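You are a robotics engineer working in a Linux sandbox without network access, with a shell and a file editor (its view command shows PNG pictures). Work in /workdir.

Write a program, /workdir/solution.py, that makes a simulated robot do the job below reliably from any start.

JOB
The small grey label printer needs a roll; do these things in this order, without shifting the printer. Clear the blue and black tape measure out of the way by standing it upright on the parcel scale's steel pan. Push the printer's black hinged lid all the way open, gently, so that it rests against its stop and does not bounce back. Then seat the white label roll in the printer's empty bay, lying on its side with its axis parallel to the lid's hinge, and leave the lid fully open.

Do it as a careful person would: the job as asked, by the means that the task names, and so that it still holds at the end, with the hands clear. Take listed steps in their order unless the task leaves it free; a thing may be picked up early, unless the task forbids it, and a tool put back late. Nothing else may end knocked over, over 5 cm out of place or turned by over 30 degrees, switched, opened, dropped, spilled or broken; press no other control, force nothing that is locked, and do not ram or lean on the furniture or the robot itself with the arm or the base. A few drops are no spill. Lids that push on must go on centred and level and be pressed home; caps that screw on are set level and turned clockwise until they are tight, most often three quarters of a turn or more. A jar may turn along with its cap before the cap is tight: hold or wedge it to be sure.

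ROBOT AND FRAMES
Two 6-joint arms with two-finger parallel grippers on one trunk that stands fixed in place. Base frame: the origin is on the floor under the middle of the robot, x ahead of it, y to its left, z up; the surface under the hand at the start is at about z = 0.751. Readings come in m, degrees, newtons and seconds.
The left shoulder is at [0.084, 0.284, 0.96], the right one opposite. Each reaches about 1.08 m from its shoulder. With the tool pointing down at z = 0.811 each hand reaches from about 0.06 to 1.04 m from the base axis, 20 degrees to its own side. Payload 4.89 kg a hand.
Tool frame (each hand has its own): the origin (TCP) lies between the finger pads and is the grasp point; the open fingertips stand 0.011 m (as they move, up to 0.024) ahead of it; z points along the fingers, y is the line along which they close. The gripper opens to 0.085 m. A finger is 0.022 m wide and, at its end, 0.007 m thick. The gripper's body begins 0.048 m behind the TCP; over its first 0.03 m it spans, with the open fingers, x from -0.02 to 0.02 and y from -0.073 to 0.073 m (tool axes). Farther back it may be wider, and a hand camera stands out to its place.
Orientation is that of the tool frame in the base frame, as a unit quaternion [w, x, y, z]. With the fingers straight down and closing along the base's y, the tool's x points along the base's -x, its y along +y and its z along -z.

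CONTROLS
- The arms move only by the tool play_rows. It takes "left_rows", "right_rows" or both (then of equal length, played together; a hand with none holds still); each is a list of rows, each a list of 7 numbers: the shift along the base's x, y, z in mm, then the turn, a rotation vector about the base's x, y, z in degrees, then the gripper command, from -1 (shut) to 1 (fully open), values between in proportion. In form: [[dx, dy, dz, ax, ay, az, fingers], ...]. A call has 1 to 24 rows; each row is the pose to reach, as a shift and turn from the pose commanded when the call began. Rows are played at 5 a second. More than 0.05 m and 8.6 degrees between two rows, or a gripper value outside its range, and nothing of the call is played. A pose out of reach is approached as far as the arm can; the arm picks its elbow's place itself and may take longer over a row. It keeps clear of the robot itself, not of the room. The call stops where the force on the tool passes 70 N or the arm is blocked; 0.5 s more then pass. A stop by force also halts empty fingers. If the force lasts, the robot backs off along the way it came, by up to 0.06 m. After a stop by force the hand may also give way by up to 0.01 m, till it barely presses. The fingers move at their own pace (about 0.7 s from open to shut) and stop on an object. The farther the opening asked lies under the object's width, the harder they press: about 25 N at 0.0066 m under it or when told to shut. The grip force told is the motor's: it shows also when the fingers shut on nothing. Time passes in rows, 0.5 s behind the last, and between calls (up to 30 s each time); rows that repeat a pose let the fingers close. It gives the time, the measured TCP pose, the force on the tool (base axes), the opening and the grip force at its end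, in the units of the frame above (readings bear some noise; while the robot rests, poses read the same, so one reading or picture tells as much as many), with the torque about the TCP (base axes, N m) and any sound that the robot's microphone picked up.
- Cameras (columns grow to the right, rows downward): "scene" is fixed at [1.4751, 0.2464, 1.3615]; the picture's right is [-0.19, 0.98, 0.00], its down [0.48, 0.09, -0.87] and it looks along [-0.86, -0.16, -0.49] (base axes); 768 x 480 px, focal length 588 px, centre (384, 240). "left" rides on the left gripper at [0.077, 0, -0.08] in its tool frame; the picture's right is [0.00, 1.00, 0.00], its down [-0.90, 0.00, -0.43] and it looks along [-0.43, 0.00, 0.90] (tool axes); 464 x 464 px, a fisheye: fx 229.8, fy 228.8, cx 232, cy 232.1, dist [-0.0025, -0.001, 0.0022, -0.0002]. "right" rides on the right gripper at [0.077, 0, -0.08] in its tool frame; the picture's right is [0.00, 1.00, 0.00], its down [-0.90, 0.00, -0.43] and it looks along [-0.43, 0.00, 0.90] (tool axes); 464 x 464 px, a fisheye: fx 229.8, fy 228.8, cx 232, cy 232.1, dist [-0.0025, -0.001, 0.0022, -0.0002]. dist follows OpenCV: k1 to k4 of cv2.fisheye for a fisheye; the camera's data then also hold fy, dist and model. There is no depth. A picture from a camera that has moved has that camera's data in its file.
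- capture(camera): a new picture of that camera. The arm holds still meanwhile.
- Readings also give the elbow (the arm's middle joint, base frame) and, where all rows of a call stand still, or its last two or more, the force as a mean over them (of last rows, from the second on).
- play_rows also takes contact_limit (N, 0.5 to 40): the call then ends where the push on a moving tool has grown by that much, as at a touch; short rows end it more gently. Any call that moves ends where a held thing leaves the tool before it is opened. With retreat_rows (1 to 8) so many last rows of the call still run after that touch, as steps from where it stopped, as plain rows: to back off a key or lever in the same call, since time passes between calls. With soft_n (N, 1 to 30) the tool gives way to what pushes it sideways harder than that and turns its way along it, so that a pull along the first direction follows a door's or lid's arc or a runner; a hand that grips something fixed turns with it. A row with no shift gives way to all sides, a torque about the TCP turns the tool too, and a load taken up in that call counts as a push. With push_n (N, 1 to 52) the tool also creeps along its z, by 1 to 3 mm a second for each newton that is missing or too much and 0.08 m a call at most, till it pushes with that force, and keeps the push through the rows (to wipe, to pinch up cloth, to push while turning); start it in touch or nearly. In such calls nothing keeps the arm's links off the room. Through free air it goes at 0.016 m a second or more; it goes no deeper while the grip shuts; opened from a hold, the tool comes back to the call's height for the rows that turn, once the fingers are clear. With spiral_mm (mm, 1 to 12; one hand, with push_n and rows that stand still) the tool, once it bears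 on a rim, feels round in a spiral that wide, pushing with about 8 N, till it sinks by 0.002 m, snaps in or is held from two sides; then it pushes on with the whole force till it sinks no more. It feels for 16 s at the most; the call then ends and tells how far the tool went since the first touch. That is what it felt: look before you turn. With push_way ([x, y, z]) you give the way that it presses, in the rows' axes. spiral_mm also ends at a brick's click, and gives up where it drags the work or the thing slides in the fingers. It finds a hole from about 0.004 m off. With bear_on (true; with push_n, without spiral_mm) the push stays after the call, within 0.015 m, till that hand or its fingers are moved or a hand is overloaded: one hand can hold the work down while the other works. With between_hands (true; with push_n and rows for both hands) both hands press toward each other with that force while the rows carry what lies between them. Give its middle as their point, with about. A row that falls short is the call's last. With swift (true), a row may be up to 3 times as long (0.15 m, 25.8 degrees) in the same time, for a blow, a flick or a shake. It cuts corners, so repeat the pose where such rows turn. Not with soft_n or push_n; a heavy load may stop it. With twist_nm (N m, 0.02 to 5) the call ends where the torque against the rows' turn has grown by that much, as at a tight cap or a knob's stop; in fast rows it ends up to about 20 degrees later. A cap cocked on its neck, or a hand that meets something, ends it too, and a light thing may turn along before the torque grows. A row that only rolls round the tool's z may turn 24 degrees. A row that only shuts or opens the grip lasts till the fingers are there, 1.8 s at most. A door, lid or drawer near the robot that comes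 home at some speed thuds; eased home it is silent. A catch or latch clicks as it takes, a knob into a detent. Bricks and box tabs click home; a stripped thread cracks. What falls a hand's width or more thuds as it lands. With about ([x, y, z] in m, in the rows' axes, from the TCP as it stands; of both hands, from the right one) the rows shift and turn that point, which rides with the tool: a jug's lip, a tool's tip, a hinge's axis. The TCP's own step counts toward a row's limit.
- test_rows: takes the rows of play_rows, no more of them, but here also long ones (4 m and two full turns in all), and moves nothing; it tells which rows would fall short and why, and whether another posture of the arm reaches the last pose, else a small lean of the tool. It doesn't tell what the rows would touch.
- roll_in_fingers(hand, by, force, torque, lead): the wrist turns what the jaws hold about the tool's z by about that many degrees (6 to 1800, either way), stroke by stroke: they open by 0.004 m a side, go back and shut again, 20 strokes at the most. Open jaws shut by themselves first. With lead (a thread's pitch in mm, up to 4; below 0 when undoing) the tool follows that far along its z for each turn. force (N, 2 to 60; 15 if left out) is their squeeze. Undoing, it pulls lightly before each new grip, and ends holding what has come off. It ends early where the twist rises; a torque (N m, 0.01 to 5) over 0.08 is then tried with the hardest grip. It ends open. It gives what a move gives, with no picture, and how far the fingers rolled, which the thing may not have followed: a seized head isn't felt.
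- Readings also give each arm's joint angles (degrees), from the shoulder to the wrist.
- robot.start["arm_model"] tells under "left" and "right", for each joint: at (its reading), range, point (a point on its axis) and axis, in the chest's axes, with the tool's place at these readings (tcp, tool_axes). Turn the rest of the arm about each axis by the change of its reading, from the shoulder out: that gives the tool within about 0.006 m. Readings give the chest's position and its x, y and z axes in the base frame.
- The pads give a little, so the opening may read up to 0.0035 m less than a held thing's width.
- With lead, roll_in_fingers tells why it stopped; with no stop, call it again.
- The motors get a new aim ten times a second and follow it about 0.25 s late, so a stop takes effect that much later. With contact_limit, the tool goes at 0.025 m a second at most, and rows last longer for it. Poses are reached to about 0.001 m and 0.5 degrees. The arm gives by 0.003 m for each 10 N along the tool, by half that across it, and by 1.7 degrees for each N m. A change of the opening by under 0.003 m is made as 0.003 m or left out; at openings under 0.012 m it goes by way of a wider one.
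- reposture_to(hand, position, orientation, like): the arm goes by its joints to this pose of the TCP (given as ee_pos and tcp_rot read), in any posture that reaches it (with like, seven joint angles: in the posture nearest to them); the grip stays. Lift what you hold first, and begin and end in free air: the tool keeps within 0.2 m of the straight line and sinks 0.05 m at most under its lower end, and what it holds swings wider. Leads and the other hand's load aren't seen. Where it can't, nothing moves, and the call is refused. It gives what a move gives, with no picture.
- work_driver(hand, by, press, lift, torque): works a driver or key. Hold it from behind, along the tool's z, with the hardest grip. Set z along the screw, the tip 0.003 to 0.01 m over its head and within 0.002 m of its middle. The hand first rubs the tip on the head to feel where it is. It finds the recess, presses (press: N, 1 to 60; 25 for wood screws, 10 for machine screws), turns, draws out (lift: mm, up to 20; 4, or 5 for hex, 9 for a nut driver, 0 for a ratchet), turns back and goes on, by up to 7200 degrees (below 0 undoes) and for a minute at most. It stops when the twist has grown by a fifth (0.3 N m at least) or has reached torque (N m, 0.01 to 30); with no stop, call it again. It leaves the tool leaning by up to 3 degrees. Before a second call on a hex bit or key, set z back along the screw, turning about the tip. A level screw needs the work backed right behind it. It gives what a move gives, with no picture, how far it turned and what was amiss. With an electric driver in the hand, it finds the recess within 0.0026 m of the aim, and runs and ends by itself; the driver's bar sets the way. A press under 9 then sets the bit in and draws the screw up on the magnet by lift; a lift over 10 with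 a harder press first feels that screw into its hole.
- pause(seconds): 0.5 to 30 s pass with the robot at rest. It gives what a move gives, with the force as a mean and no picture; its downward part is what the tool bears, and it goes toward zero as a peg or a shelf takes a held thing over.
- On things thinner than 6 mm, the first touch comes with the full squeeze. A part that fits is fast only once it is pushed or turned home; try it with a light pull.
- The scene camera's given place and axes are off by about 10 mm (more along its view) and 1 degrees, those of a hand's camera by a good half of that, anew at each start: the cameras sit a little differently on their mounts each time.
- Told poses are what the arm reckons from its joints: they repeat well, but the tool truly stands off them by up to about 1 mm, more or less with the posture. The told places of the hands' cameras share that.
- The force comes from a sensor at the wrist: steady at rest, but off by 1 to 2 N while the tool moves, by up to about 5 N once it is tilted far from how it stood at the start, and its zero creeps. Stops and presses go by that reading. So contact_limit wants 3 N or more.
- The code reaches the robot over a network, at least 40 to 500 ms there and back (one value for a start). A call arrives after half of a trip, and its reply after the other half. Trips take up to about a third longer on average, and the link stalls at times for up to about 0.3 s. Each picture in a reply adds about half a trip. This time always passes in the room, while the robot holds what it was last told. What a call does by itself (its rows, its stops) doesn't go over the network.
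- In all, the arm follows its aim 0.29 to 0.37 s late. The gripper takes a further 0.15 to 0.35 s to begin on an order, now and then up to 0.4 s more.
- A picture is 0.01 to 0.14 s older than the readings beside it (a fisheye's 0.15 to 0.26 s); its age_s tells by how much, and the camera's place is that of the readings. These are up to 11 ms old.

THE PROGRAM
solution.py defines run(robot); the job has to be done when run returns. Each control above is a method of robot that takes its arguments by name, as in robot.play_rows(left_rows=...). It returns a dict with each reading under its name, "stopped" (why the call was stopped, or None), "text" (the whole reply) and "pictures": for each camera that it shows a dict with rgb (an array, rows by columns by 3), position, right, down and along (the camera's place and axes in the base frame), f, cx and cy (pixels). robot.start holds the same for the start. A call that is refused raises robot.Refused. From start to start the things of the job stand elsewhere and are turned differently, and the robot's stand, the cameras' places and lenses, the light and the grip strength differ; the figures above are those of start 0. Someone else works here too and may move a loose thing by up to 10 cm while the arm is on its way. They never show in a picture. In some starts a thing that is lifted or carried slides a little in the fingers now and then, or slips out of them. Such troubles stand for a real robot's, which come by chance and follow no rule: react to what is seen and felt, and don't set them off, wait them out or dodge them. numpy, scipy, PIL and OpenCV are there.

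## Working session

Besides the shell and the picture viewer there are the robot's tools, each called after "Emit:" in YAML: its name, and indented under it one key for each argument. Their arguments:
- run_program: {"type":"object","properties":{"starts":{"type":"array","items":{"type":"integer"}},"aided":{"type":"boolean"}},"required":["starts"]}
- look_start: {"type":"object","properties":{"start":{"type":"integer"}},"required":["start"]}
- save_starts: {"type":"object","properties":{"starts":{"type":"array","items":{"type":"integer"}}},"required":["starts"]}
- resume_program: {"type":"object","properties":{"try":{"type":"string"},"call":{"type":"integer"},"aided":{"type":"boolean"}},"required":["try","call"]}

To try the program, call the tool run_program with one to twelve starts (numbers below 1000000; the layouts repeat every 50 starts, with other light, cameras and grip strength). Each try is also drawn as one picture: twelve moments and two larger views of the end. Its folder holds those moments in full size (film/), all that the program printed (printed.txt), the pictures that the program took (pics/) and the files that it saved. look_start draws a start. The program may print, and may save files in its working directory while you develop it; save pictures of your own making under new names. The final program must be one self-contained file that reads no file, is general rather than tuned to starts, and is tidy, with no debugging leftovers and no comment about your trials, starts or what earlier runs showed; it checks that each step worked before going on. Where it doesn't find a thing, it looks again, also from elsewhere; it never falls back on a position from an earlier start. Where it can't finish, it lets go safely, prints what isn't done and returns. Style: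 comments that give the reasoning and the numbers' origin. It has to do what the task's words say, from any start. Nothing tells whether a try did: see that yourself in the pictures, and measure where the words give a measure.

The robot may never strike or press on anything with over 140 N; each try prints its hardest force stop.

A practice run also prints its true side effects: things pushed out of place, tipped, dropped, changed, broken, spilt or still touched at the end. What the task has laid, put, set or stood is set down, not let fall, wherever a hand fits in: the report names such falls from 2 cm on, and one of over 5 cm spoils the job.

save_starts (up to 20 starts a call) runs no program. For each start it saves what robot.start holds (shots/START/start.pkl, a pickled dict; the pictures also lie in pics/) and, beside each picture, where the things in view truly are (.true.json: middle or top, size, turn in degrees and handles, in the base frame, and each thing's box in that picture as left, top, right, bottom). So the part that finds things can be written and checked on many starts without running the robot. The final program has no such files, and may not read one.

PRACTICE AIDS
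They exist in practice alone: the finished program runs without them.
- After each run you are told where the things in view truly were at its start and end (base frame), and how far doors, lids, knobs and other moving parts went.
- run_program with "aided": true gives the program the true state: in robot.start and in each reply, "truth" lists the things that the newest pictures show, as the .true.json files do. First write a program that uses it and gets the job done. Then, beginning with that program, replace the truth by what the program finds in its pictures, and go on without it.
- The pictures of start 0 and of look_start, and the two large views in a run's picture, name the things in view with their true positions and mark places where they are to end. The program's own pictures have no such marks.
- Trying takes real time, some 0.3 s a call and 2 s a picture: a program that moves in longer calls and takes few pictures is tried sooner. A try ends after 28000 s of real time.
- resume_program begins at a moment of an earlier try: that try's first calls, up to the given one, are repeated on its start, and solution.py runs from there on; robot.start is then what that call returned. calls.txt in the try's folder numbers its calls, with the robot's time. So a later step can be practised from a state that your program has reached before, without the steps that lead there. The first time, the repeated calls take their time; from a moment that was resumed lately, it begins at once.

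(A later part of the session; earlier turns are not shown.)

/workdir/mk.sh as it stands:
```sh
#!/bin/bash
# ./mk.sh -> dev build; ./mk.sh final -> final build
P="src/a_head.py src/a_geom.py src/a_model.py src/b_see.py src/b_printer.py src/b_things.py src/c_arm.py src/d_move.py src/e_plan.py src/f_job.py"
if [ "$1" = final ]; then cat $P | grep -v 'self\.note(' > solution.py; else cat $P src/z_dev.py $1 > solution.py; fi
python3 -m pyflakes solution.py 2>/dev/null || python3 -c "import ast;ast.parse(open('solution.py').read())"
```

Emit:
run_program:
  starts: [1002,2005,3009,4014,5019,6022,7027,8029,9034,10038,11041,12047]

```text
start 1002: the program ran to its end; ended at 439 s after 138 calls; force stops 0; side effects: none; picture: runs/059_start1002/film.png
truly, at the start (base frame, m): tape measure middle [0.857, 0.166, 0.909], turned -92.0 degrees; scale platter top [0.791, -0.162, 0.812], turned -92.0 degrees; printer lid middle [0.856, 0.166, 0.87], turned to -0.0 degrees (shut 0.0, open 100.0); label roll middle [0.502, -0.071, 0.791], turned -41.0 degrees; bench lamp switch middle [0.491, 0.417, 1.145], turned to 8.0 degrees (shut -8.0, open 8.0); print button middle [0.744, 0.215, 0.879], slid to -0.0 (shut 0.0, open 0.003); short carton flap middle [0.742, -0.426, 1.049], turned to 120.0 degrees (shut 0.0, open 120.0); daylight lamp box middle [0.493, -0.361, 0.864], turned -92.0 degrees; printer switch middle [0.741, 0.125, 0.879], turned to -8.0 degrees (shut -8.0, open 8.0); tare button middle [0.625, -0.218, 0.8], slid to -0.0 (shut 0.0, open 0.003); scale switch middle [0.623, -0.283, 0.8], turned to 8.0 degrees (shut -8.0, open 8.0); cleaning rag middle [0.362, 0.305, 0.753], its own corners [[0.224, 0.356, 0.752], [0.226, 0.353, 0.754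], [0.484, 0.379, 0.754], [0.484, 0.381, 0.752]], 52% lying open; parcel scale middle [0.761, -0.161, 0.783], turned -92.0 degrees; label printer middle [0.774, 0.169, 0.815], turned -92.0 degrees
truly, at the end (base frame, m): tape measure middle [0.789, -0.154, 0.846], turned -150.0 degrees; scale platter top [0.791, -0.162, 0.812], turned -92.0 degrees; printer lid middle [0.929, 0.163, 0.93], turned to 100.0 degrees (shut 0.0, open 100.0); label roll middle [0.852, 0.165, 0.811], turned 88.0 degrees; long carton flap middle [0.584, -0.685, 1.054], turned to 120.0 degrees (shut 0.0, open 120.0); daylight lamp box middle [0.486, -0.496, 0.864], turned -87.0 degrees; short carton flap middle [0.742, -0.426, 1.049], turned to 120.0 degrees (shut 0.0, open 120.0); daylight lamp box middle [0.484, -0.631, 0.864], turned -96.0 degrees; daylight lamp box middle [0.493, -0.361, 0.864], turned -92.0 degrees; daylight lamp box middle [0.682, -0.497, 0.875], turned -2.0 degrees
truly, parts that move: printer lid turns from 0 (shut) to 100 (open) degrees: -0 at the start, -0 to 100 on the way, 100 at the end; bench lamp switch turns from -8 (shut) to 8 (open) degrees: 8 at the start, 8 to 8 on the way, 8 at the end; print button slides from 0 (shut) to 3 (open) mm: -0 at the start, -0 to -0 on the way, -0 at the end; short carton flap turns from 0 (shut) to 120 (open) degrees: 120 at the start, 120 to 120 on the way, 120 at the end; printer switch turns from -8 (shut) to 8 (open) degrees: -8 at the start, -8 to -8 on the way, -8 at the end; tare button slides from 0 (shut) to 3 (open) mm: -0 at the start, -0 to -0 on the way, -0 at the end; scale switch turns from -8 (shut) to 8 (open) degrees: 8 at the start, 8 to 8 on the way, 8 at the end; long carton flap turns from 0 (shut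) to 120 (open) degrees: 120 at the start, 120 to 120 on the way, 120 at the end

start 2005: the program ran to its end; ended at 1756 s after 837 calls; force stops 0; side effects: printer lid was not taken as far as it goes; picture: runs/059_start2005/film.png
truly, at the start (base frame, m): tape measure middle [0.923, 0.067, 0.906], turned -97.0 degrees; scale platter top [0.804, -0.329, 0.81], turned -100.0 degrees; printer lid middle [0.921, 0.067, 0.867], turned to -0.0 degrees (shut 0.0, open 100.0); label roll middle [0.341, -0.079, 0.789], turned -104.0 degrees; bench lamp switch middle [0.579, 0.347, 1.142], turned to 8.0 degrees (shut -8.0, open 8.0); daylight lamp box middle [0.516, -0.429, 0.862], turned -97.0 degrees; tare button middle [0.632, -0.362, 0.797], slid to -0.0 (shut 0.0, open 0.003); print button middle [0.814, 0.125, 0.876], slid to -0.0 (shut 0.0, open 0.003); short carton flap middle [0.759, -0.514, 1.046], turned to 120.0 degrees (shut 0.0, open 120.0); cleaning rag middle [0.441, 0.246, 0.75], its own corners [[0.308, 0.308, 0.749], [0.309, 0.305, 0.751], [0.568, 0.309, 0.751], [0.569, 0.311, 0.75]], 52% lying open; printer switch middle [0.804, 0.036, 0.876], turned to -8.0 degrees (shut -8.0, open 8.0); scale switch middle [0.621, -0.426, 0.797], turned to 8.0 degrees (shut -8.0, open 8.0)
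truly, at the end (base frame, m): tape measure middle [0.767, -0.224, 0.843], turned 162.0 degrees; scale platter top [0.804, -0.329, 0.81], turned -100.0 degrees; printer lid middle [0.947, 0.076, 0.867], turned to -0.0 degrees (shut 0.0, open 100.0); label roll middle [0.341, -0.079, 0.789], turned -104.0 degrees; bench lamp switch middle [0.579, 0.347, 1.142], turned to 8.0 degrees (shut -8.0, open 8.0); long carton flap middle [0.581, -0.759, 1.051], turned to 120.0 degrees (shut 0.0, open 120.0); short carton flap middle [0.759, -0.514, 1.046], turned to 120.0 degrees (shut 0.0, open 120.0); daylight lamp box middle [0.499, -0.563, 0.862], turned -92.0 degrees; daylight lamp box middle [0.516, -0.429, 0.862], turned -97.0 degrees; daylight lamp box middle [0.486, -0.697, 0.862], turned -101.0 degrees
truly, parts that move: printer lid turns from 0 (shut) to 100 (open) degrees: -0 at the start, -0 to 0.1 on the way, -0 at the end; bench lamp switch turns from -8 (shut) to 8 (open) degrees: 8 at the start, 8 to 8 on the way, 8 at the end; tare button slides from 0 (shut) to 3 (open) mm: -0 at the start, -0 to -0 on the way, -0 at the end; print button slides from 0 (shut) to 3 (open) mm: -0 at the start, -0 to -0 on the way, -0 at the end; short carton flap turns from 0 (shut) to 120 (open) degrees: 120 at the start, 120 to 120 on the way, 120 at the end; printer switch turns from -8 (shut) to 8 (open) degrees: -8 at the start, -8 to -8 on the way, -8 at the end; scale switch turns from -8 (shut) to 8 (open) degrees: 8 at the start, 8 to 8 on the way, 8 at the end; long carton flap turns from 0 (shut) to 120 (open) degrees: 120 at the start, 120 to 120 on the way, 120 at the end
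Giving up: the arm has no room or reach to lift the lid. Not done: open the lid; seat the roll.

start 3009: the program ran to its end; ended at 377 s after 124 calls; force stops 0; side effects: none; picture: runs/059_start3009/film.png
truly, at the start (base frame, m): tape measure middle [0.871, 0.222, 0.908], turned -91.0 degrees; scale platter top [0.751, -0.081, 0.811], turned -177.0 degrees; printer lid middle [0.869, 0.222, 0.869], turned to -0.0 degrees (shut 0.0, open 100.0); label roll middle [0.424, -0.177, 0.79], turned -163.0 degrees; bench lamp switch middle [0.5, 0.466, 1.144], turned to 8.0 degrees (shut -8.0, open 8.0); daylight lamp box middle [0.515, -0.312, 0.863], turned -91.0 degrees; cleaning rag middle [0.373, 0.352, 0.752], its own corners [[0.234, 0.4, 0.751], [0.236, 0.397, 0.753], [0.493, 0.428, 0.753], [0.494, 0.43, 0.751]], 52% lying open; scale switch middle [0.617, 0.077, 0.799], turned to 8.0 degrees (shut -8.0, open 8.0); print button middle [0.757, 0.269, 0.878], slid to -0.0 (shut 0.0, open 0.003); printer switch middle [0.755, 0.179, 0.878], turned to -8.0 degrees (shut -8.0, open 8.0); tare button middle [0.682, 0.08, 0.799], slid to -0.0 (shut 0.0, open 0.003); short carton flap middle [0.765, -0.372, 1.048], turned to 120.0 degrees (shut 0.0, open 120.0); parcel scale middle [0.75, -0.051, 0.782], turned -177.0 degrees
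truly, at the end (base frame, m): tape measure middle [0.751, -0.083, 0.845], turned -119.0 degrees; scale platter top [0.751, -0.081, 0.811], turned -177.0 degrees; printer lid middle [0.942, 0.22, 0.929], turned to 100.0 degrees (shut 0.0, open 100.0); label roll middle [0.865, 0.223, 0.81], turned -91.0 degrees; long carton flap middle [0.613, -0.634, 1.053], turned to 120.0 degrees (shut 0.0, open 120.0); daylight lamp box middle [0.511, -0.447, 0.863], turned -86.0 degrees; daylight lamp box middle [0.512, -0.582, 0.863], turned -95.0 degrees; short carton flap middle [0.765, -0.372, 1.048], turned to 120.0 degrees (shut 0.0, open 120.0); daylight lamp box middle [0.515, -0.312, 0.863], turned -91.0 degrees; daylight lamp box middle [0.507, -0.712, 0.863], turned -88.0 degrees
truly, parts that move: printer lid turns from 0 (shut) to 100 (open) degrees: -0 at the start, -0 to 100 on the way, 100 at the end; bench lamp switch turns from -8 (shut) to 8 (open) degrees: 8 at the start, 8 to 8 on the way, 8 at the end; scale switch turns from -8 (shut) to 8 (open) degrees: 8 at the start, 8 to 8 on the way, 8 at the end; print button slides from 0 (shut) to 3 (open) mm: -0 at the start, -0 to -0 on the way, -0 at the end; printer switch turns from -8 (shut) to 8 (open) degrees: -8 at the start, -8 to -8 on the way, -8 at the end; tare button slides from 0 (shut) to 3 (open) mm: -0 at the start, -0 to -0 on the way, -0 at the end; short carton flap turns from 0 (shut) to 120 (open) degrees: 120 at the start, 120 to 120 on the way, 120 at the end; long carton flap turns from 0 (shut) to 120 (open) degrees: 120 at the start, 120 to 120 on the way, 120 at the end

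start 4014: the program ran to its end; ended at 356 s after 124 calls; force stops 0; side effects: none; picture: runs/059_start4014/film.png
truly, at the start (base frame, m): tape measure middle [0.846, 0.19, 0.905], turned -88.0 degrees; scale platter top [0.802, -0.158, 0.809], turned -88.0 degrees; printer lid middle [0.845, 0.19, 0.867], turned to -0.0 degrees (shut 0.0, open 100.0); label roll middle [0.261, -0.136, 0.788], turned 163.0 degrees; bench lamp switch middle [0.464, 0.414, 1.141], turned to 8.0 degrees (shut -8.0, open 8.0); daylight lamp box middle [0.52, -0.362, 0.861], turned -88.0 degrees; tare button middle [0.64, -0.225, 0.796], slid to -0.0 (shut 0.0, open 0.003); short carton flap middle [0.773, -0.409, 1.045], turned to 120.0 degrees (shut 0.0, open 120.0); scale switch middle [0.642, -0.29, 0.796], turned to 8.0 degrees (shut -8.0, open 8.0); parcel scale middle [0.772, -0.159, 0.78], turned -88.0 degrees; printer switch middle [0.733, 0.141, 0.875], turned to -8.0 degrees (shut -8.0, open 8.0); print button middle [0.73, 0.23, 0.875], slid to -0.0 (shut 0.0, open 0.003); daylight lamp box middle [0.523, -0.497, 0.861], turned -83.0 degrees
truly, at the end (base frame, m): tape measure middle [0.798, -0.152, 0.842], turned -147.0 degrees; printer lid middle [0.918, 0.193, 0.927], turned to 99.9 degrees (shut 0.0, open 100.0); label roll middle [0.841, 0.191, 0.807], turned -88.0 degrees; long carton flap middle [0.634, -0.679, 1.05], turned to 120.0 degrees (shut 0.0, open 120.0); daylight lamp box middle [0.523, -0.497, 0.861], turned -83.0 degrees; short carton flap middle [0.773, -0.409, 1.045], turned to 120.0 degrees (shut 0.0, open 120.0); daylight lamp box middle [0.52, -0.362, 0.861], turned -88.0 degrees; daylight lamp box middle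 [0.531, -0.632, 0.861], turned -92.0 degrees
truly, parts that move: printer lid turns from 0 (shut) to 100 (open) degrees: -0 at the start, -0 to 100 on the way, 99.9 at the end; bench lamp switch turns from -8 (shut) to 8 (open) degrees: 8 at the start, 8 to 8 on the way, 8 at the end; tare button slides from 0 (shut) to 3 (open) mm: -0 at the start, -0 to -0 on the way, -0 at the end; short carton flap turns from 0 (shut) to 120 (open) degrees: 120 at the start, 120 to 120 on the way, 120 at the end; scale switch turns from -8 (shut) to 8 (open) degrees: 8 at the start, 8 to 8 on the way, 8 at the end; printer switch turns from -8 (shut) to 8 (open) degrees: -8 at the start, -8 to -8 on the way, -8 at the end; print button slides from 0 (shut) to 3 (open) mm: -0 at the start, -0 to -0 on the way, -0 at the end; long carton flap turns from 0 (shut) to 120 (open) degrees: 120 at the start, 120 to 120 on the way, 120 at the end

start 5019: the program ran to its end; ended at 527 s after 154 calls; force stops 0; side effects: none; picture: runs/059_start5019/film.png
truly, at the start (base frame, m): tape measure middle [0.71, -0.037, 0.913], turned 51.0 degrees; scale platter top [0.961, 0.184, 0.817], turned 51.0 degrees; printer lid middle [0.712, -0.038, 0.874], turned to -0.0 degrees (shut 0.0, open 100.0); label roll middle [1.003, -0.182, 0.797], turned 175.0 degrees; label printer plug middle [0.607, -0.259, 0.829], turned 141.0 degrees; print button middle [0.771, -0.145, 0.883], slid to -0.0 (shut 0.0, open 0.003); bench lamp switch middle [0.851, -0.458, 1.149], turned to 8.0 degrees (shut -8.0, open 8.0); label printer cord middle [0.65, -0.18, 0.766]; printer switch middle [0.828, -0.075, 0.883], turned to -8.0 degrees (shut -8.0, open 8.0); label printer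 middle [0.775, -0.09, 0.819], turned 51.0 degrees
truly, at the end (base frame, m): tape measure middle [0.867, 0.141, 0.85], turned 32.0 degrees; scale platter top [0.961, 0.184, 0.817], turned 51.0 degrees; printer lid middle [0.654, 0.008, 0.934], turned to 100.0 degrees (shut 0.0, open 100.0); label roll middle [0.714, -0.04, 0.815], turned -129.0 degrees; long carton flap middle [0.73, 0.462, 1.003], turned to -0.2 degrees (shut 0.0, open 120.0); bench lamp switch middle [0.851, -0.458, 1.149], turned to 8.0 degrees (shut -8.0, open 8.0)
truly, parts that move: printer lid turns from 0 (shut) to 100 (open) degrees: -0 at the start, -0 to 100 on the way, 100 at the end; print button slides from 0 (shut) to 3 (open) mm: -0 at the start, -0 to -0 on the way, -0 at the end; bench lamp switch turns from -8 (shut) to 8 (open) degrees: 8 at the start, 8 to 8 on the way, 8 at the end; printer switch turns from -8 (shut) to 8 (open) degrees: -8 at the start, -8 to -8 on the way, -8 at the end; long carton flap turns from 0 (shut) to 120 (open) degrees: -0.2 at the start, -0.2 to -0.2 on the way, -0.2 at the end; long carton flap turns from 0 (shut) to 120 (open) degrees: -0.2 at the start, -0.2 to -0.2 on the way, -0.2 at the end; tare button slides from 0 (shut) to 3 (open) mm: -0 at the start, -0 to -0 on the way, -0 at the end; long carton flap turns from 0 (shut) to 120 (open) degrees: -0.2 at the start, -0.2 to -0.2 on the way, -0.2 at the end

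start 6022: the program ran to its end; ended at 348 s after 124 calls; force stops 0; side effects: none; picture: runs/059_start6022/film.png
truly, at the start (base frame, m): tape measure middle [0.876, 0.316, 0.904], turned -85.0 degrees; scale platter top [0.851, -0.018, 0.808], turned -85.0 degrees; printer lid middle [0.874, 0.316, 0.865], turned to -0.0 degrees (shut 0.0, open 100.0); label roll middle [0.516, 0.035, 0.787], turned -142.0 degrees; bench lamp switch middle [0.481, 0.518, 1.14], turned to 8.0 degrees (shut -8.0, open 8.0); daylight lamp box middle [0.581, -0.253, 0.86], turned -85.0 degrees; cleaning rag middle [0.367, 0.391, 0.748], its own corners [[0.224, 0.425, 0.748], [0.226, 0.422, 0.749], [0.479, 0.48, 0.749], [0.479, 0.482, 0.748]], 52% lying open; print button middle [0.758, 0.35, 0.874], slid to -0.0 (shut 0.0, open 0.003); printer switch middle [0.766, 0.261, 0.874], turned to -8.0 degrees (shut -8.0, open 8.0); tare button middle [0.694, -0.094, 0.795], slid to -0.0 (shut 0.0, open 0.003); short carton flap middle [0.836, -0.286, 1.044], turned to 120.0 degrees (shut 0.0, open 120.0); daylight lamp box middle [0.591, -0.388, 0.86], turned -80.0 degrees; scale switch middle [0.7, -0.159, 0.795], turned to 8.0 degrees (shut -8.0, open 8.0)
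truly, at the end (base frame, m): tape measure middle [0.848, -0.016, 0.841], turned -144.0 degrees; scale platter top [0.851, -0.018, 0.808], turned -85.0 degrees; printer lid middle [0.947, 0.323, 0.926], turned to 100.0 degrees (shut 0.0, open 100.0); label roll middle [0.87, 0.322, 0.806], turned -85.0 degrees; long carton flap middle [0.712, -0.563, 1.049], turned to 120.0 degrees (shut 0.0, open 120.0); daylight lamp box middle [0.606, -0.522, 0.86], turned -89.0 degrees; daylight lamp box middle [0.591, -0.388, 0.86], turned -80.0 degrees
truly, parts that move: printer lid turns from 0 (shut) to 100 (open) degrees: -0 at the start, -0 to 100 on the way, 100 at the end; bench lamp switch turns from -8 (shut) to 8 (open) degrees: 8 at the start, 8 to 8 on the way, 8 at the end; print button slides from 0 (shut) to 3 (open) mm: -0 at the start, -0 to -0 on the way, -0 at the end; printer switch turns from -8 (shut) to 8 (open) degrees: -8 at the start, -8 to -8 on the way, -8 at the end; tare button slides from 0 (shut) to 3 (open) mm: -0 at the start, -0 to -0 on the way, -0 at the end; short carton flap turns from 0 (shut) to 120 (open) degrees: 120 at the start, 120 to 120 on the way, 120 at the end; scale switch turns from -8 (shut) to 8 (open) degrees: 8 at the start, 8 to 8 on the way, 8 at the end; long carton flap turns from 0 (shut) to 120 (open) degrees: 120 at the start, 120 to 120 on the way, 120 at the end

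start 7027: the program ran to its end; ended at 442 s after 142 calls; force stops 0; side effects: none; picture: runs/059_start7027/film.png
truly, at the start (base frame, m): tape measure middle [0.851, 0.139, 0.913], turned -91.0 degrees; scale platter top [0.702, -0.11, 0.817], turned 2.0 degrees; printer lid middle [0.849, 0.139, 0.874], turned to -0.0 degrees (shut 0.0, open 100.0); label roll middle [0.476, 0.118, 0.796], turned -127.0 degrees; bench lamp switch middle [0.482, 0.385, 1.149], turned to 8.0 degrees (shut -8.0, open 8.0); print button middle [0.737, 0.187, 0.883], slid to -0.0 (shut 0.0, open 0.003); printer switch middle [0.735, 0.097, 0.883], turned to -8.0 degrees (shut -8.0, open 8.0); cleaning rag middle [0.354, 0.272, 0.757], its own corners [[0.216, 0.322, 0.757], [0.217, 0.318, 0.758], [0.475, 0.347, 0.758], [0.476, 0.349, 0.757]], 52% lying open; daylight lamp box middle [0.493, -0.393, 0.869], turned -91.0 degrees; label printer middle [0.767, 0.141, 0.819], turned -91.0 degrees
truly, at the end (base frame, m): tape measure middle [0.709, -0.105, 0.85], turned -120.0 degrees; scale platter top [0.702, -0.11, 0.817], turned 2.0 degrees; printer lid middle [0.922, 0.137, 0.935], turned to 100.0 degrees (shut 0.0, open 100.0); label roll middle [0.845, 0.142, 0.815], turned -91.0 degrees; long carton flap middle [0.588, -0.715, 1.058], turned to 120.0 degrees (shut 0.0, open 120.0); short carton flap middle [0.743, -0.454, 1.053], turned to 120.0 degrees (shut 0.0, open 120.0); daylight lamp box middle [0.488, -0.528, 0.869], turned -86.0 degrees; daylight lamp box middle [0.493, -0.393, 0.869], turned -91.0 degrees; daylight lamp box middle [0.488, -0.663, 0.869], turned -95.0 degrees; daylight lamp box middle [0.684, -0.526, 0.88], turned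 -1.0 degrees
truly, parts that move: printer lid turns from 0 (shut) to 100 (open) degrees: -0 at the start, -0 to 100 on the way, 100 at the end; bench lamp switch turns from -8 (shut) to 8 (open) degrees: 8 at the start, 8 to 8 on the way, 8 at the end; print button slides from 0 (shut) to 3 (open) mm: -0 at the start, -0 to -0 on the way, -0 at the end; printer switch turns from -8 (shut) to 8 (open) degrees: -8 at the start, -8 to -8 on the way, -8 at the end; long carton flap turns from 0 (shut) to 120 (open) degrees: 120 at the start, 120 to 120 on the way, 120 at the end; short carton flap turns from 0 (shut) to 120 (open) degrees: 120 at the start, 120 to 120 on the way, 120 at the end; tare button slides from 0 (shut) to 3 (open) mm: -0 at the start, -0 to -0 on the way, -0 at the end; scale switch turns from -8 (shut) to 8 (open) degrees: 8 at the start, 8 to 8 on the way, 8 at the end

start 8029: the program ran to its end; ended at 379 s after 127 calls; force stops 0; side effects: none; picture: runs/059_start8029/film.png
truly, at the start (base frame, m): tape measure middle [0.946, 0.114, 0.906], turned -96.0 degrees; scale platter top [0.858, -0.209, 0.809], turned -96.0 degrees; printer lid middle [0.944, 0.114, 0.867], turned to -0.0 degrees (shut 0.0, open 100.0); label roll middle [0.597, 0.136, 0.789], turned -165.0 degrees; bench lamp switch middle [0.597, 0.388, 1.142], turned to 8.0 degrees (shut -8.0, open 8.0); short carton flap middle [0.791, -0.469, 1.046], turned to 120.0 degrees (shut 0.0, open 120.0); daylight lamp box middle [0.547, -0.388, 0.861], turned -96.0 degrees; tare button middle [0.689, -0.254, 0.797], slid to -0.0 (shut 0.0, open 0.003); scale switch middle [0.682, -0.319, 0.797], turned to 8.0 degrees (shut -8.0, open 8.0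); daylight lamp box middle [0.727, -0.536, 0.872], turned -6.0 degrees; daylight lamp box middle [0.532, -0.522, 0.861], turned -91.0 degrees; parcel scale middle [0.828, -0.206, 0.78], turned -96.0 degrees; cleaning rag middle [0.461, 0.285, 0.75], its own corners [[0.327, 0.345, 0.749], [0.328, 0.342, 0.751], [0.587, 0.351, 0.751], [0.588, 0.353, 0.749]], 52% lying open; daylight lamp box middle [0.72, -0.612, 0.872], turned -6.0 degrees; print button middle [0.836, 0.17, 0.876], slid to -0.0 (shut 0.0, open 0.003); long carton flap middle [0.617, -0.717, 1.051], turned to 120.0 degrees (shut 0.0, open 120.0)
truly, at the end (base frame, m): tape measure middle [0.805, -0.152, 0.843], turned 146.0 degrees; scale platter top [0.858, -0.209, 0.809], turned -96.0 degrees; printer lid middle [1.017, 0.107, 0.927], turned to 100.0 degrees (shut 0.0, open 100.0); label roll middle [0.94, 0.112, 0.808], turned -96.0 degrees; long carton flap middle [0.617, -0.717, 1.051], turned to 120.0 degrees (shut 0.0, open 120.0); daylight lamp box middle [0.532, -0.522, 0.861], turned -91.0 degrees; daylight lamp box middle [0.547, -0.388, 0.861], turned -96.0 degrees; short carton flap middle [0.791, -0.469, 1.046], turned to 120.0 degrees (shut 0.0, open 120.0); daylight lamp box middle [0.521, -0.657, 0.861], turned -100.0 degrees
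truly, parts that move: printer lid turns from 0 (shut) to 100 (open) degrees: -0 at the start, -0 to 100 on the way, 100 at the end; bench lamp switch turns from -8 (shut) to 8 (open) degrees: 8 at the start, 8 to 8 on the way, 8 at the end; short carton flap turns from 0 (shut) to 120 (open) degrees: 120 at the start, 120 to 120 on the way, 120 at the end; tare button slides from 0 (shut) to 3 (open) mm: -0 at the start, -0 to -0 on the way, -0 at the end; scale switch turns from -8 (shut) to 8 (open) degrees: 8 at the start, 8 to 8 on the way, 8 at the end; print button slides from 0 (shut) to 3 (open) mm: -0 at the start, -0 to -0 on the way, -0 at the end; long carton flap turns from 0 (shut) to 120 (open) degrees: 120 at the start, 120 to 120 on the way, 120 at the end; printer switch turns from -8 (shut) to 8 (open) degrees: -8 at the start, -8 to -8 on the way, -8 at the end

start 9034: the program ran to its end; ended at 356 s after 134 calls; force stops 0; side effects: none; picture: runs/059_start9034/film.png
truly, at the start (base frame, m): tape measure middle [0.898, 0.074, 0.91], turned -95.0 degrees; scale platter top [0.794, -0.238, 0.814], turned -103.0 degrees; printer lid middle [0.896, 0.075, 0.871], turned to -0.0 degrees (shut 0.0, open 100.0); label roll middle [0.516, -0.041, 0.793], turned -62.0 degrees; bench lamp switch middle [0.545, 0.343, 1.146], turned to 8.0 degrees (shut -8.0, open 8.0); daylight lamp box middle [0.508, -0.435, 0.866], turned -95.0 degrees; tare button middle [0.62, -0.261, 0.801], slid to -0.0 (shut 0.0, open 0.003); short carton flap middle [0.753, -0.511, 1.05], turned to 120.0 degrees (shut 0.0, open 120.0); scale switch middle [0.605, -0.325, 0.801], turned to 8.0 degrees (shut -8.0, open 8.0); parcel scale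 middle [0.765, -0.231, 0.785], turned -103.0 degrees; cleaning rag middle [0.41, 0.237, 0.754], its own corners [[0.275, 0.295, 0.753], [0.276, 0.292, 0.755], [0.535, 0.305, 0.755], [0.536, 0.307, 0.754]], 52% lying open; print button middle [0.787, 0.129, 0.88], slid to -0.0 (shut 0.0, open 0.003); daylight lamp box middle [0.495, -0.569, 0.866], turned -90.0 degrees; printer switch middle [0.78, 0.039, 0.88], turned to -8.0 degrees (shut -8.0, open 8.0); daylight lamp box middle [0.69, -0.579, 0.877], turned -5.0 degrees
truly, at the end (base frame, m): tape measure middle [0.793, -0.236, 0.847], turned 138.0 degrees; scale platter top [0.794, -0.238, 0.814], turned -103.0 degrees; printer lid middle [0.969, 0.067, 0.931], turned to 100.0 degrees (shut 0.0, open 100.0); label roll middle [0.892, 0.074, 0.812], turned 85.0 degrees; bench lamp switch middle [0.545, 0.343, 1.146], turned to 8.0 degrees (shut -8.0, open 8.0); long carton flap middle [0.584, -0.762, 1.055], turned to 120.0 degrees (shut 0.0, open 120.0); short carton flap middle [0.753, -0.511, 1.05], turned to 120.0 degrees (shut 0.0, open 120.0); daylight lamp box middle [0.495, -0.569, 0.866], turned -90.0 degrees; daylight lamp box middle [0.508, -0.435, 0.866], turned -95.0 degrees; daylight lamp box middle [0.486, -0.704, 0.866], turned -99.0 degrees
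truly, parts that move: printer lid turns from 0 (shut) to 100 (open) degrees: -0 at the start, -0 to 100 on the way, 100 at the end; bench lamp switch turns from -8 (shut) to 8 (open) degrees: 8 at the start, 8 to 8 on the way, 8 at the end; tare button slides from 0 (shut) to 3 (open) mm: -0 at the start, -0 to -0 on the way, -0 at the end; short carton flap turns from 0 (shut) to 120 (open) degrees: 120 at the start, 120 to 120 on the way, 120 at the end; scale switch turns from -8 (shut) to 8 (open) degrees: 8 at the start, 8 to 8 on the way, 8 at the end; print button slides from 0 (shut) to 3 (open) mm: -0 at the start, -0 to -0 on the way, -0 at the end; printer switch turns from -8 (shut) to 8 (open) degrees: -8 at the start, -8 to -8 on the way, -8 at the end; long carton flap turns from 0 (shut) to 120 (open) degrees: 120 at the start, 120 to 120 on the way, 120 at the end

start 10038: the program ran to its end; ended at 389 s after 140 calls; force stops 0; side effects: none; picture: runs/059_start10038/film.png
truly, at the start (base frame, m): tape measure middle [0.879, 0.187, 0.898], turned -92.0 degrees; scale platter top [0.814, -0.142, 0.802], turned -92.0 degrees; printer lid middle [0.877, 0.187, 0.86], turned to -0.0 degrees (shut 0.0, open 100.0); label roll middle [0.494, 0.067, 0.781], turned -17.0 degrees; bench lamp switch middle [0.513, 0.436, 1.134], turned to 8.0 degrees (shut -8.0, open 8.0); cleaning rag middle [0.384, 0.324, 0.742], its own corners [[0.245, 0.375, 0.742], [0.247, 0.372, 0.744], [0.505, 0.398, 0.744], [0.505, 0.4, 0.742]], 52% lying open; daylight lamp box middle [0.516, -0.342, 0.854], turned -92.0 degrees; print button middle [0.766, 0.235, 0.868], slid to -0.0 (shut 0.0, open 0.003); tare button middle [0.648, -0.198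, 0.789], slid to -0.0 (shut 0.0, open 0.003); printer switch middle [0.763, 0.145, 0.868], turned to -8.0 degrees (shut -8.0, open 8.0); scale switch middle [0.646, -0.263, 0.789], turned to 8.0 degrees (shut -8.0, open 8.0)
truly, at the end (base frame, m): tape measure middle [0.816, -0.142, 0.835], turned -172.0 degrees; scale platter top [0.814, -0.142, 0.802], turned -92.0 degrees; printer lid middle [0.951, 0.185, 0.92], turned to 100.0 degrees (shut 0.0, open 100.0); label roll middle [0.874, 0.189, 0.8], turned 88.0 degrees; long carton flap middle [0.608, -0.665, 1.043], turned to 120.0 degrees (shut 0.0, open 120.0); daylight lamp box middle [0.509, -0.477, 0.854], turned -87.0 degrees; short carton flap middle [0.765, -0.406, 1.038], turned to 120.0 degrees (shut 0.0, open 120.0); daylight lamp box middle [0.508, -0.612, 0.854], turned -96.0 degrees; daylight lamp box middle [0.516, -0.342, 0.854], turned -92.0 degrees
truly, parts that move: printer lid turns from 0 (shut) to 100 (open) degrees: -0 at the start, -0 to 100 on the way, 100 at the end; bench lamp switch turns from -8 (shut) to 8 (open) degrees: 8 at the start, 8 to 8 on the way, 8 at the end; print button slides from 0 (shut) to 3 (open) mm: -0 at the start, -0 to -0 on the way, -0 at the end; tare button slides from 0 (shut) to 3 (open) mm: -0 at the start, -0 to -0 on the way, -0 at the end; printer switch turns from -8 (shut) to 8 (open) degrees: -8 at the start, -8 to -8 on the way, -8 at the end; scale switch turns from -8 (shut) to 8 (open) degrees: 8 at the start, 8 to 8 on the way, 8 at the end; long carton flap turns from 0 (shut) to 120 (open) degrees: 120 at the start, 120 to 120 on the way, 120 at the end; short carton flap turns from 0 (shut) to 120 (open) degrees: 120 at the start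, 120 to 120 on the way, 120 at the end

start 11041: the program ran to its end; ended at 372 s after 133 calls; force stops 0; side effects: none; picture: runs/059_start11041/film.png
truly, at the start (base frame, m): tape measure middle [0.861, 0.251, 0.902], turned -86.0 degrees; scale platter top [0.829, -0.082, 0.805], turned -86.0 degrees; printer lid middle [0.859, 0.251, 0.863], turned to -0.0 degrees (shut 0.0, open 100.0); label roll middle [0.53, 0.053, 0.784], turned 161.0 degrees; bench lamp switch middle [0.471, 0.463, 1.138], turned to 8.0 degrees (shut -8.0, open 8.0); daylight lamp box middle [0.553, -0.311, 0.857], turned -86.0 degrees; tare button middle [0.669, -0.155, 0.793], slid to -0.0 (shut 0.0, open 0.003); short carton flap middle [0.807, -0.35, 1.042], turned to 120.0 degrees (shut 0.0, open 120.0); scale switch middle [0.674, -0.22, 0.793], turned to 8.0 degrees (shut -8.0, open 8.0); print button middle [0.743, 0.288, 0.872], slid to -0.0 (shut 0.0, open 0.003); printer switch middle [0.749, 0.199, 0.872], turned to -8.0 degrees (shut -8.0, open 8.0); cleaning rag middle [0.354, 0.338, 0.746], its own corners [[0.212, 0.375, 0.745], [0.213, 0.372, 0.747], [0.468, 0.424, 0.747], [0.468, 0.426, 0.745]], 52% lying open; parcel scale middle [0.799, -0.084, 0.776], turned -86.0 degrees; daylight lamp box middle [0.56, -0.446, 0.857], turned -81.0 degrees
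truly, at the end (base frame, m): tape measure middle [0.825, -0.075, 0.839], turned -144.0 degrees; scale platter top [0.829, -0.082, 0.805], turned -86.0 degrees; printer lid middle [0.932, 0.255, 0.923], turned to 100.0 degrees (shut 0.0, open 100.0); label roll middle [0.855, 0.25, 0.803], turned -86.0 degrees; bench lamp switch middle [0.471, 0.463, 1.138], turned to 8.0 degrees (shut -8.0, open 8.0); long carton flap middle [0.677, -0.623, 1.046], turned to 120.0 degrees (shut 0.0, open 120.0); daylight lamp box middle [0.56, -0.446, 0.857], turned -81.0 degrees; daylight lamp box middle [0.572, -0.58, 0.857], turned -90.0 degrees; daylight lamp box middle [0.553, -0.311, 0.857], turned -86.0 degrees
truly, parts that move: printer lid turns from 0 (shut) to 100 (open) degrees: -0 at the start, -0 to 100 on the way, 100 at the end; bench lamp switch turns from -8 (shut) to 8 (open) degrees: 8 at the start, 8 to 8 on the way, 8 at the end; tare button slides from 0 (shut) to 3 (open) mm: -0 at the start, -0 to -0 on the way, -0 at the end; short carton flap turns from 0 (shut) to 120 (open) degrees: 120 at the start, 120 to 120 on the way, 120 at the end; scale switch turns from -8 (shut) to 8 (open) degrees: 8 at the start, 8 to 8 on the way, 8 at the end; print button slides from 0 (shut) to 3 (open) mm: -0 at the start, -0 to -0 on the way, -0 at the end; printer switch turns from -8 (shut) to 8 (open) degrees: -8 at the start, -8 to -8 on the way, -8 at the end; long carton flap turns from 0 (shut) to 120 (open) degrees: 120 at the start, 120 to 120 on the way, 120 at the end

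start 12047: the program ran to its end; ended at 350 s after 122 calls; force stops 0; side effects: none; picture: runs/059_start12047/film.png
truly, at the start (base frame, m): tape measure middle [0.894, 0.242, 0.901], turned -86.0 degrees; scale platter top [0.865, -0.092, 0.804], turned -86.0 degrees; printer lid middle [0.893, 0.242, 0.862], turned to -0.0 degrees (shut 0.0, open 100.0); label roll middle [0.317, 0.054, 0.783], turned 56.0 degrees; bench lamp switch middle [0.503, 0.449, 1.136], turned to 8.0 degrees (shut -8.0, open 8.0); daylight lamp box middle [0.591, -0.323, 0.856], turned -86.0 degrees; tare button middle [0.707, -0.166, 0.792], slid to -0.0 (shut 0.0, open 0.003); short carton flap middle [0.846, -0.36, 1.04], turned to 120.0 degrees (shut 0.0, open 120.0); scale switch middle [0.712, -0.231, 0.792], turned to 8.0 degrees (shut -8.0, open 8.0); cleaning rag middle [0.387, 0.324, 0.744], its own corners [[0.244, 0.359, 0.744], [0.246, 0.356, 0.746], [0.499, 0.411, 0.746], [0.499, 0.413, 0.744]], 52% lying open
truly, at the end (base frame, m): tape measure middle [0.864, -0.087, 0.838], turned -164.0 degrees; scale platter top [0.865, -0.092, 0.804], turned -86.0 degrees; printer lid middle [0.966, 0.248, 0.922], turned to 100.0 degrees (shut 0.0, open 100.0); label roll middle [0.888, 0.243, 0.802], turned 95.0 degrees; bench lamp switch middle [0.503, 0.449, 1.136], turned to 8.0 degrees (shut -8.0, open 8.0); long carton flap middle [0.719, -0.635, 1.045], turned to 120.0 degrees (shut 0.0, open 120.0); daylight lamp box middle [0.6, -0.458, 0.856], turned -81.0 degrees; daylight lamp box middle [0.613, -0.593, 0.856], turned -90.0 degrees
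truly, parts that move: printer lid turns from 0 (shut) to 100 (open) degrees: -0 at the start, -0 to 100 on the way, 100 at the end; bench lamp switch turns from -8 (shut) to 8 (open) degrees: 8 at the start, 8 to 8 on the way, 8 at the end; tare button slides from 0 (shut) to 3 (open) mm: -0 at the start, -0 to -0 on the way, -0 at the end; short carton flap turns from 0 (shut) to 120 (open) degrees: 120 at the start, 120 to 120 on the way, 120 at the end; scale switch turns from -8 (shut) to 8 (open) degrees: 8 at the start, 8 to 8 on the way, 8 at the end; long carton flap turns from 0 (shut) to 120 (open) degrees: 120 at the start, 120 to 120 on the way, 120 at the end; printer switch turns from -8 (shut) to 8 (open) degrees: -8 at the start, -8 to -8 on the way, -8 at the end; print button slides from 0 (shut) to 3 (open) mm: -0 at the start, -0 to -0 on the way, -0 at the end
```

```bash
cd /workdir && printf '\nTRIES=3\n' > src/x15.py && ./mk.sh src/x15.py
```

```text
(no output)
```

Emit:
run_program:
  starts: [2005]
  aided: true

```text
start 2005: the program ran to its end; ended at 449 s after 197 calls; force stops 0; side effects: printer lid was not taken as far as it goes; picture: runs/060_start2005/film.png
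truly, at the start (base frame, m): tape measure middle [0.923, 0.067, 0.906], turned -97.0 degrees; scale platter top [0.804, -0.329, 0.81], turned -100.0 degrees; printer lid middle [0.921, 0.067, 0.867], turned to -0.0 degrees (shut 0.0, open 100.0); label roll middle [0.341, -0.079, 0.789], turned -104.0 degrees; bench lamp switch middle [0.579, 0.347, 1.142], turned to 8.0 degrees (shut -8.0, open 8.0); daylight lamp box middle [0.516, -0.429, 0.862], turned -97.0 degrees; tare button middle [0.632, -0.362, 0.797], slid to -0.0 (shut 0.0, open 0.003); print button middle [0.814, 0.125, 0.876], slid to -0.0 (shut 0.0, open 0.003); short carton flap middle [0.759, -0.514, 1.046], turned to 120.0 degrees (shut 0.0, open 120.0); cleaning rag middle [0.441, 0.246, 0.75], its own corners [[0.308, 0.308, 0.749], [0.309, 0.305, 0.751], [0.568, 0.309, 0.751], [0.569, 0.311, 0.75]], 52% lying open; printer switch middle [0.804, 0.036, 0.876], turned to -8.0 degrees (shut -8.0, open 8.0); scale switch middle [0.621, -0.426, 0.797], turned to 8.0 degrees (shut -8.0, open 8.0)
truly, at the end (base frame, m): tape measure middle [0.759, -0.268, 0.843], turned 142.0 degrees; scale platter top [0.804, -0.329, 0.81], turned -100.0 degrees; printer lid middle [0.932, 0.07, 0.867], turned to -0.0 degrees (shut 0.0, open 100.0); label roll middle [0.341, -0.079, 0.789], turned -104.0 degrees; bench lamp switch middle [0.579, 0.347, 1.142], turned to 8.0 degrees (shut -8.0, open 8.0); long carton flap middle [0.581, -0.759, 1.051], turned to 120.0 degrees (shut 0.0, open 120.0); short carton flap middle [0.759, -0.514, 1.046], turned to 120.0 degrees (shut 0.0, open 120.0); daylight lamp box middle [0.499, -0.563, 0.862], turned -92.0 degrees; daylight lamp box middle [0.516, -0.429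, 0.862], turned -97.0 degrees; daylight lamp box middle [0.486, -0.697, 0.862], turned -101.0 degrees
truly, parts that move: printer lid turns from 0 (shut) to 100 (open) degrees: -0 at the start, -0 to 0.1 on the way, -0 at the end; bench lamp switch turns from -8 (shut) to 8 (open) degrees: 8 at the start, 8 to 8 on the way, 8 at the end; tare button slides from 0 (shut) to 3 (open) mm: -0 at the start, -0 to -0 on the way, -0 at the end; print button slides from 0 (shut) to 3 (open) mm: -0 at the start, -0 to -0 on the way, -0 at the end; short carton flap turns from 0 (shut) to 120 (open) degrees: 120 at the start, 120 to 120 on the way, 120 at the end; printer switch turns from -8 (shut) to 8 (open) degrees: -8 at the start, -8 to -8 on the way, -8 at the end; scale switch turns from -8 (shut) to 8 (open) degrees: 8 at the start, 8 to 8 on the way, 8 at the end; long carton flap turns from 0 (shut) to 120 (open) degrees: 120 at the start, 120 to 120 on the way, 120 at the end
Giving up: it does not stay as it is put. Not done: open the lid; seat the roll.
```

```bash
cd /workdir && ./mk.sh final; grep -E "survey|check|touch|rocked|let go|entry|arc|stop|seat|end|TROUBLE|   #" runs/060_start2005/notes.txt | cut -c1-150 | head -40
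```

```text
#3 0s survey err at rib [-3.2  2.6  7.4] 0.36 lid -0.0 58
#6 0s survey err at rib [-0.7 -1.6  5.7] 0.4 lid -0.0 114
#9 0s survey err at rib [-0.4 -0.8  3.1] 0.1 lid -0.0 174
#12 0s survey err at rib [0.1 0.3 0. ] 0.3 lid -0.0 224
#14 0s survey err at rib [ 0.3  0.3 -0.7] 0.16 lid -0.0 282
#45 0s check err at rib [ 0.5  0.2 -0.7] 0.09 lid -0.0 60 0.0
#49 150s touch lid -0.0 [0. 0. 0.] [0. 0. 0.] F [-1.2 -0.2  1.1] gap 0.07 0.0017 21.1955
#52 155s rocked lid 0.1 [1. 0. 2.] [1. 1. 0.] F [ -1.9  -0.4 -12.5] gap 0.0603
#53 158s let go lid -0.0 [2. 0. 0.] [3. 0. 0.] F [-1.3 -0.9  0.5] gap 0.0741 13.0
#56 164s rocked lid -0.0 [4. 3. 0.] [4. 2. 0.] F [-1.6 -3.4  0.1] gap 0.0519
#57 166s let go lid -0.0 [4. 3. 0.] [4. 2. 0.] F [-1.1 -0.2  1. ] gap 0.0743 0.9
#69 190s entry lid -0.0 [4. 3. 0.] [4. 2. 0.] F [-1.  -1.2 -0.1] gap 0.0853 0.0025 [1 0] [50 60 85 66]
#72 204s arc None lid -0.0 [4. 3. 0.] [4. 2. 0.] F [-1.1 -0.3  0.6] gap 0.0853
#90 228s stop lid -0.0 [4. 3. 0.] [4. 2. 0.] F [-1.6 -0.8  0.4] gap 0.0853 103.5
#94 0s check err at rib [ 1.4  0.2 -0.2] 0.11 lid -0.0 59 0.0
#98 247s touch lid -0.0 [4. 3. 0.] [4. 2. 0.] F [-1.1  0.4  3. ] gap 0.0704 0.0006 21.1955
#101 253s rocked lid 0.1 [5. 3. 1.] [5. 2. 0.] F [ -1.9  -0.3 -12.1] gap 0.0603
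#102 256s let go lid -0.0 [6. 3. 0.] [6. 2. 0.] F [-0.7  0.4  0.3] gap 0.0741 12.4
#105 262s rocked lid 0.1 [7. 4. 1.] [7. 2. 0.] F [ -1.5  -1.  -11.9] gap 0.0603
#106 265s let go lid -0.0 [8. 3. 0.] [8. 2. 0.] F [-0.8 -0.4  0.7] gap 0.0741 12.6
#119 291s entry lid -0.0 [8. 3. 0.] [8. 2. 0.] F [-1.4 -1.8  0.4] gap 0.0853 0.0007 [1 0] [50 60 85 66]
#122 304s arc None lid -0.0 [8. 3. 0.] [8. 2. 0.] F [-1.5 -0.7  0.7] gap 0.0848
#140 328s stop lid -0.0 [8. 3. 0.] [8. 2. 0.] F [-1.4 -1.   0.6] gap 0.0848 103.5
#144 0s check err at rib [ 1.3  0.5 -0.2] 0.27 lid -0.0 58 0.0
#148 347s touch lid -0.0 [8. 3. 0.] [8. 2. 0.] F [-0.9  0.   3.6] gap 0.0704 0.001 21.1955
#151 353s rocked lid 0.1 [9. 5. 0.] [8. 2. 0.] F [ -0.7  -1.8 -10. ] gap 0.0603
#152 356s let go lid -0.0 [9. 4. 0.] [8. 2. 0.] F [-1.  -0.5  0.2] gap 0.0741 10.2
#155 362s rocked lid 0.1 [10.  5.  1.] [9. 2. 0.] F [ -1.5  -1.1 -11.8] gap 0.0603
#156 365s let go lid -0.0 [11.  4.  0.] [10.  2.  0.] F [-1.  -0.5  0.5] gap 0.0741 12.3
#172 397s entry lid -0.0 [11.  4.  0.] [10.  2.  0.] F [-0.7 -1.2 -0.6] gap 0.0853 0.0005 [1 0] [45 60 85 66]
#175 411s arc None lid -0.0 [11.  4.  0.] [10.  2.  0.] F [-1. -1.  1.] gap 0.0848
#193 435s stop lid -0.0 [11.  4.  0.] [10.  2.  0.] F [-1.5 -0.7  0.5] gap 0.0848 103.5
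#197 449s end lid -0.0 [11.  4.  0.] [10.  2.  0.] F [ 0.2  0.4 -0.4] gap 0.0848
```

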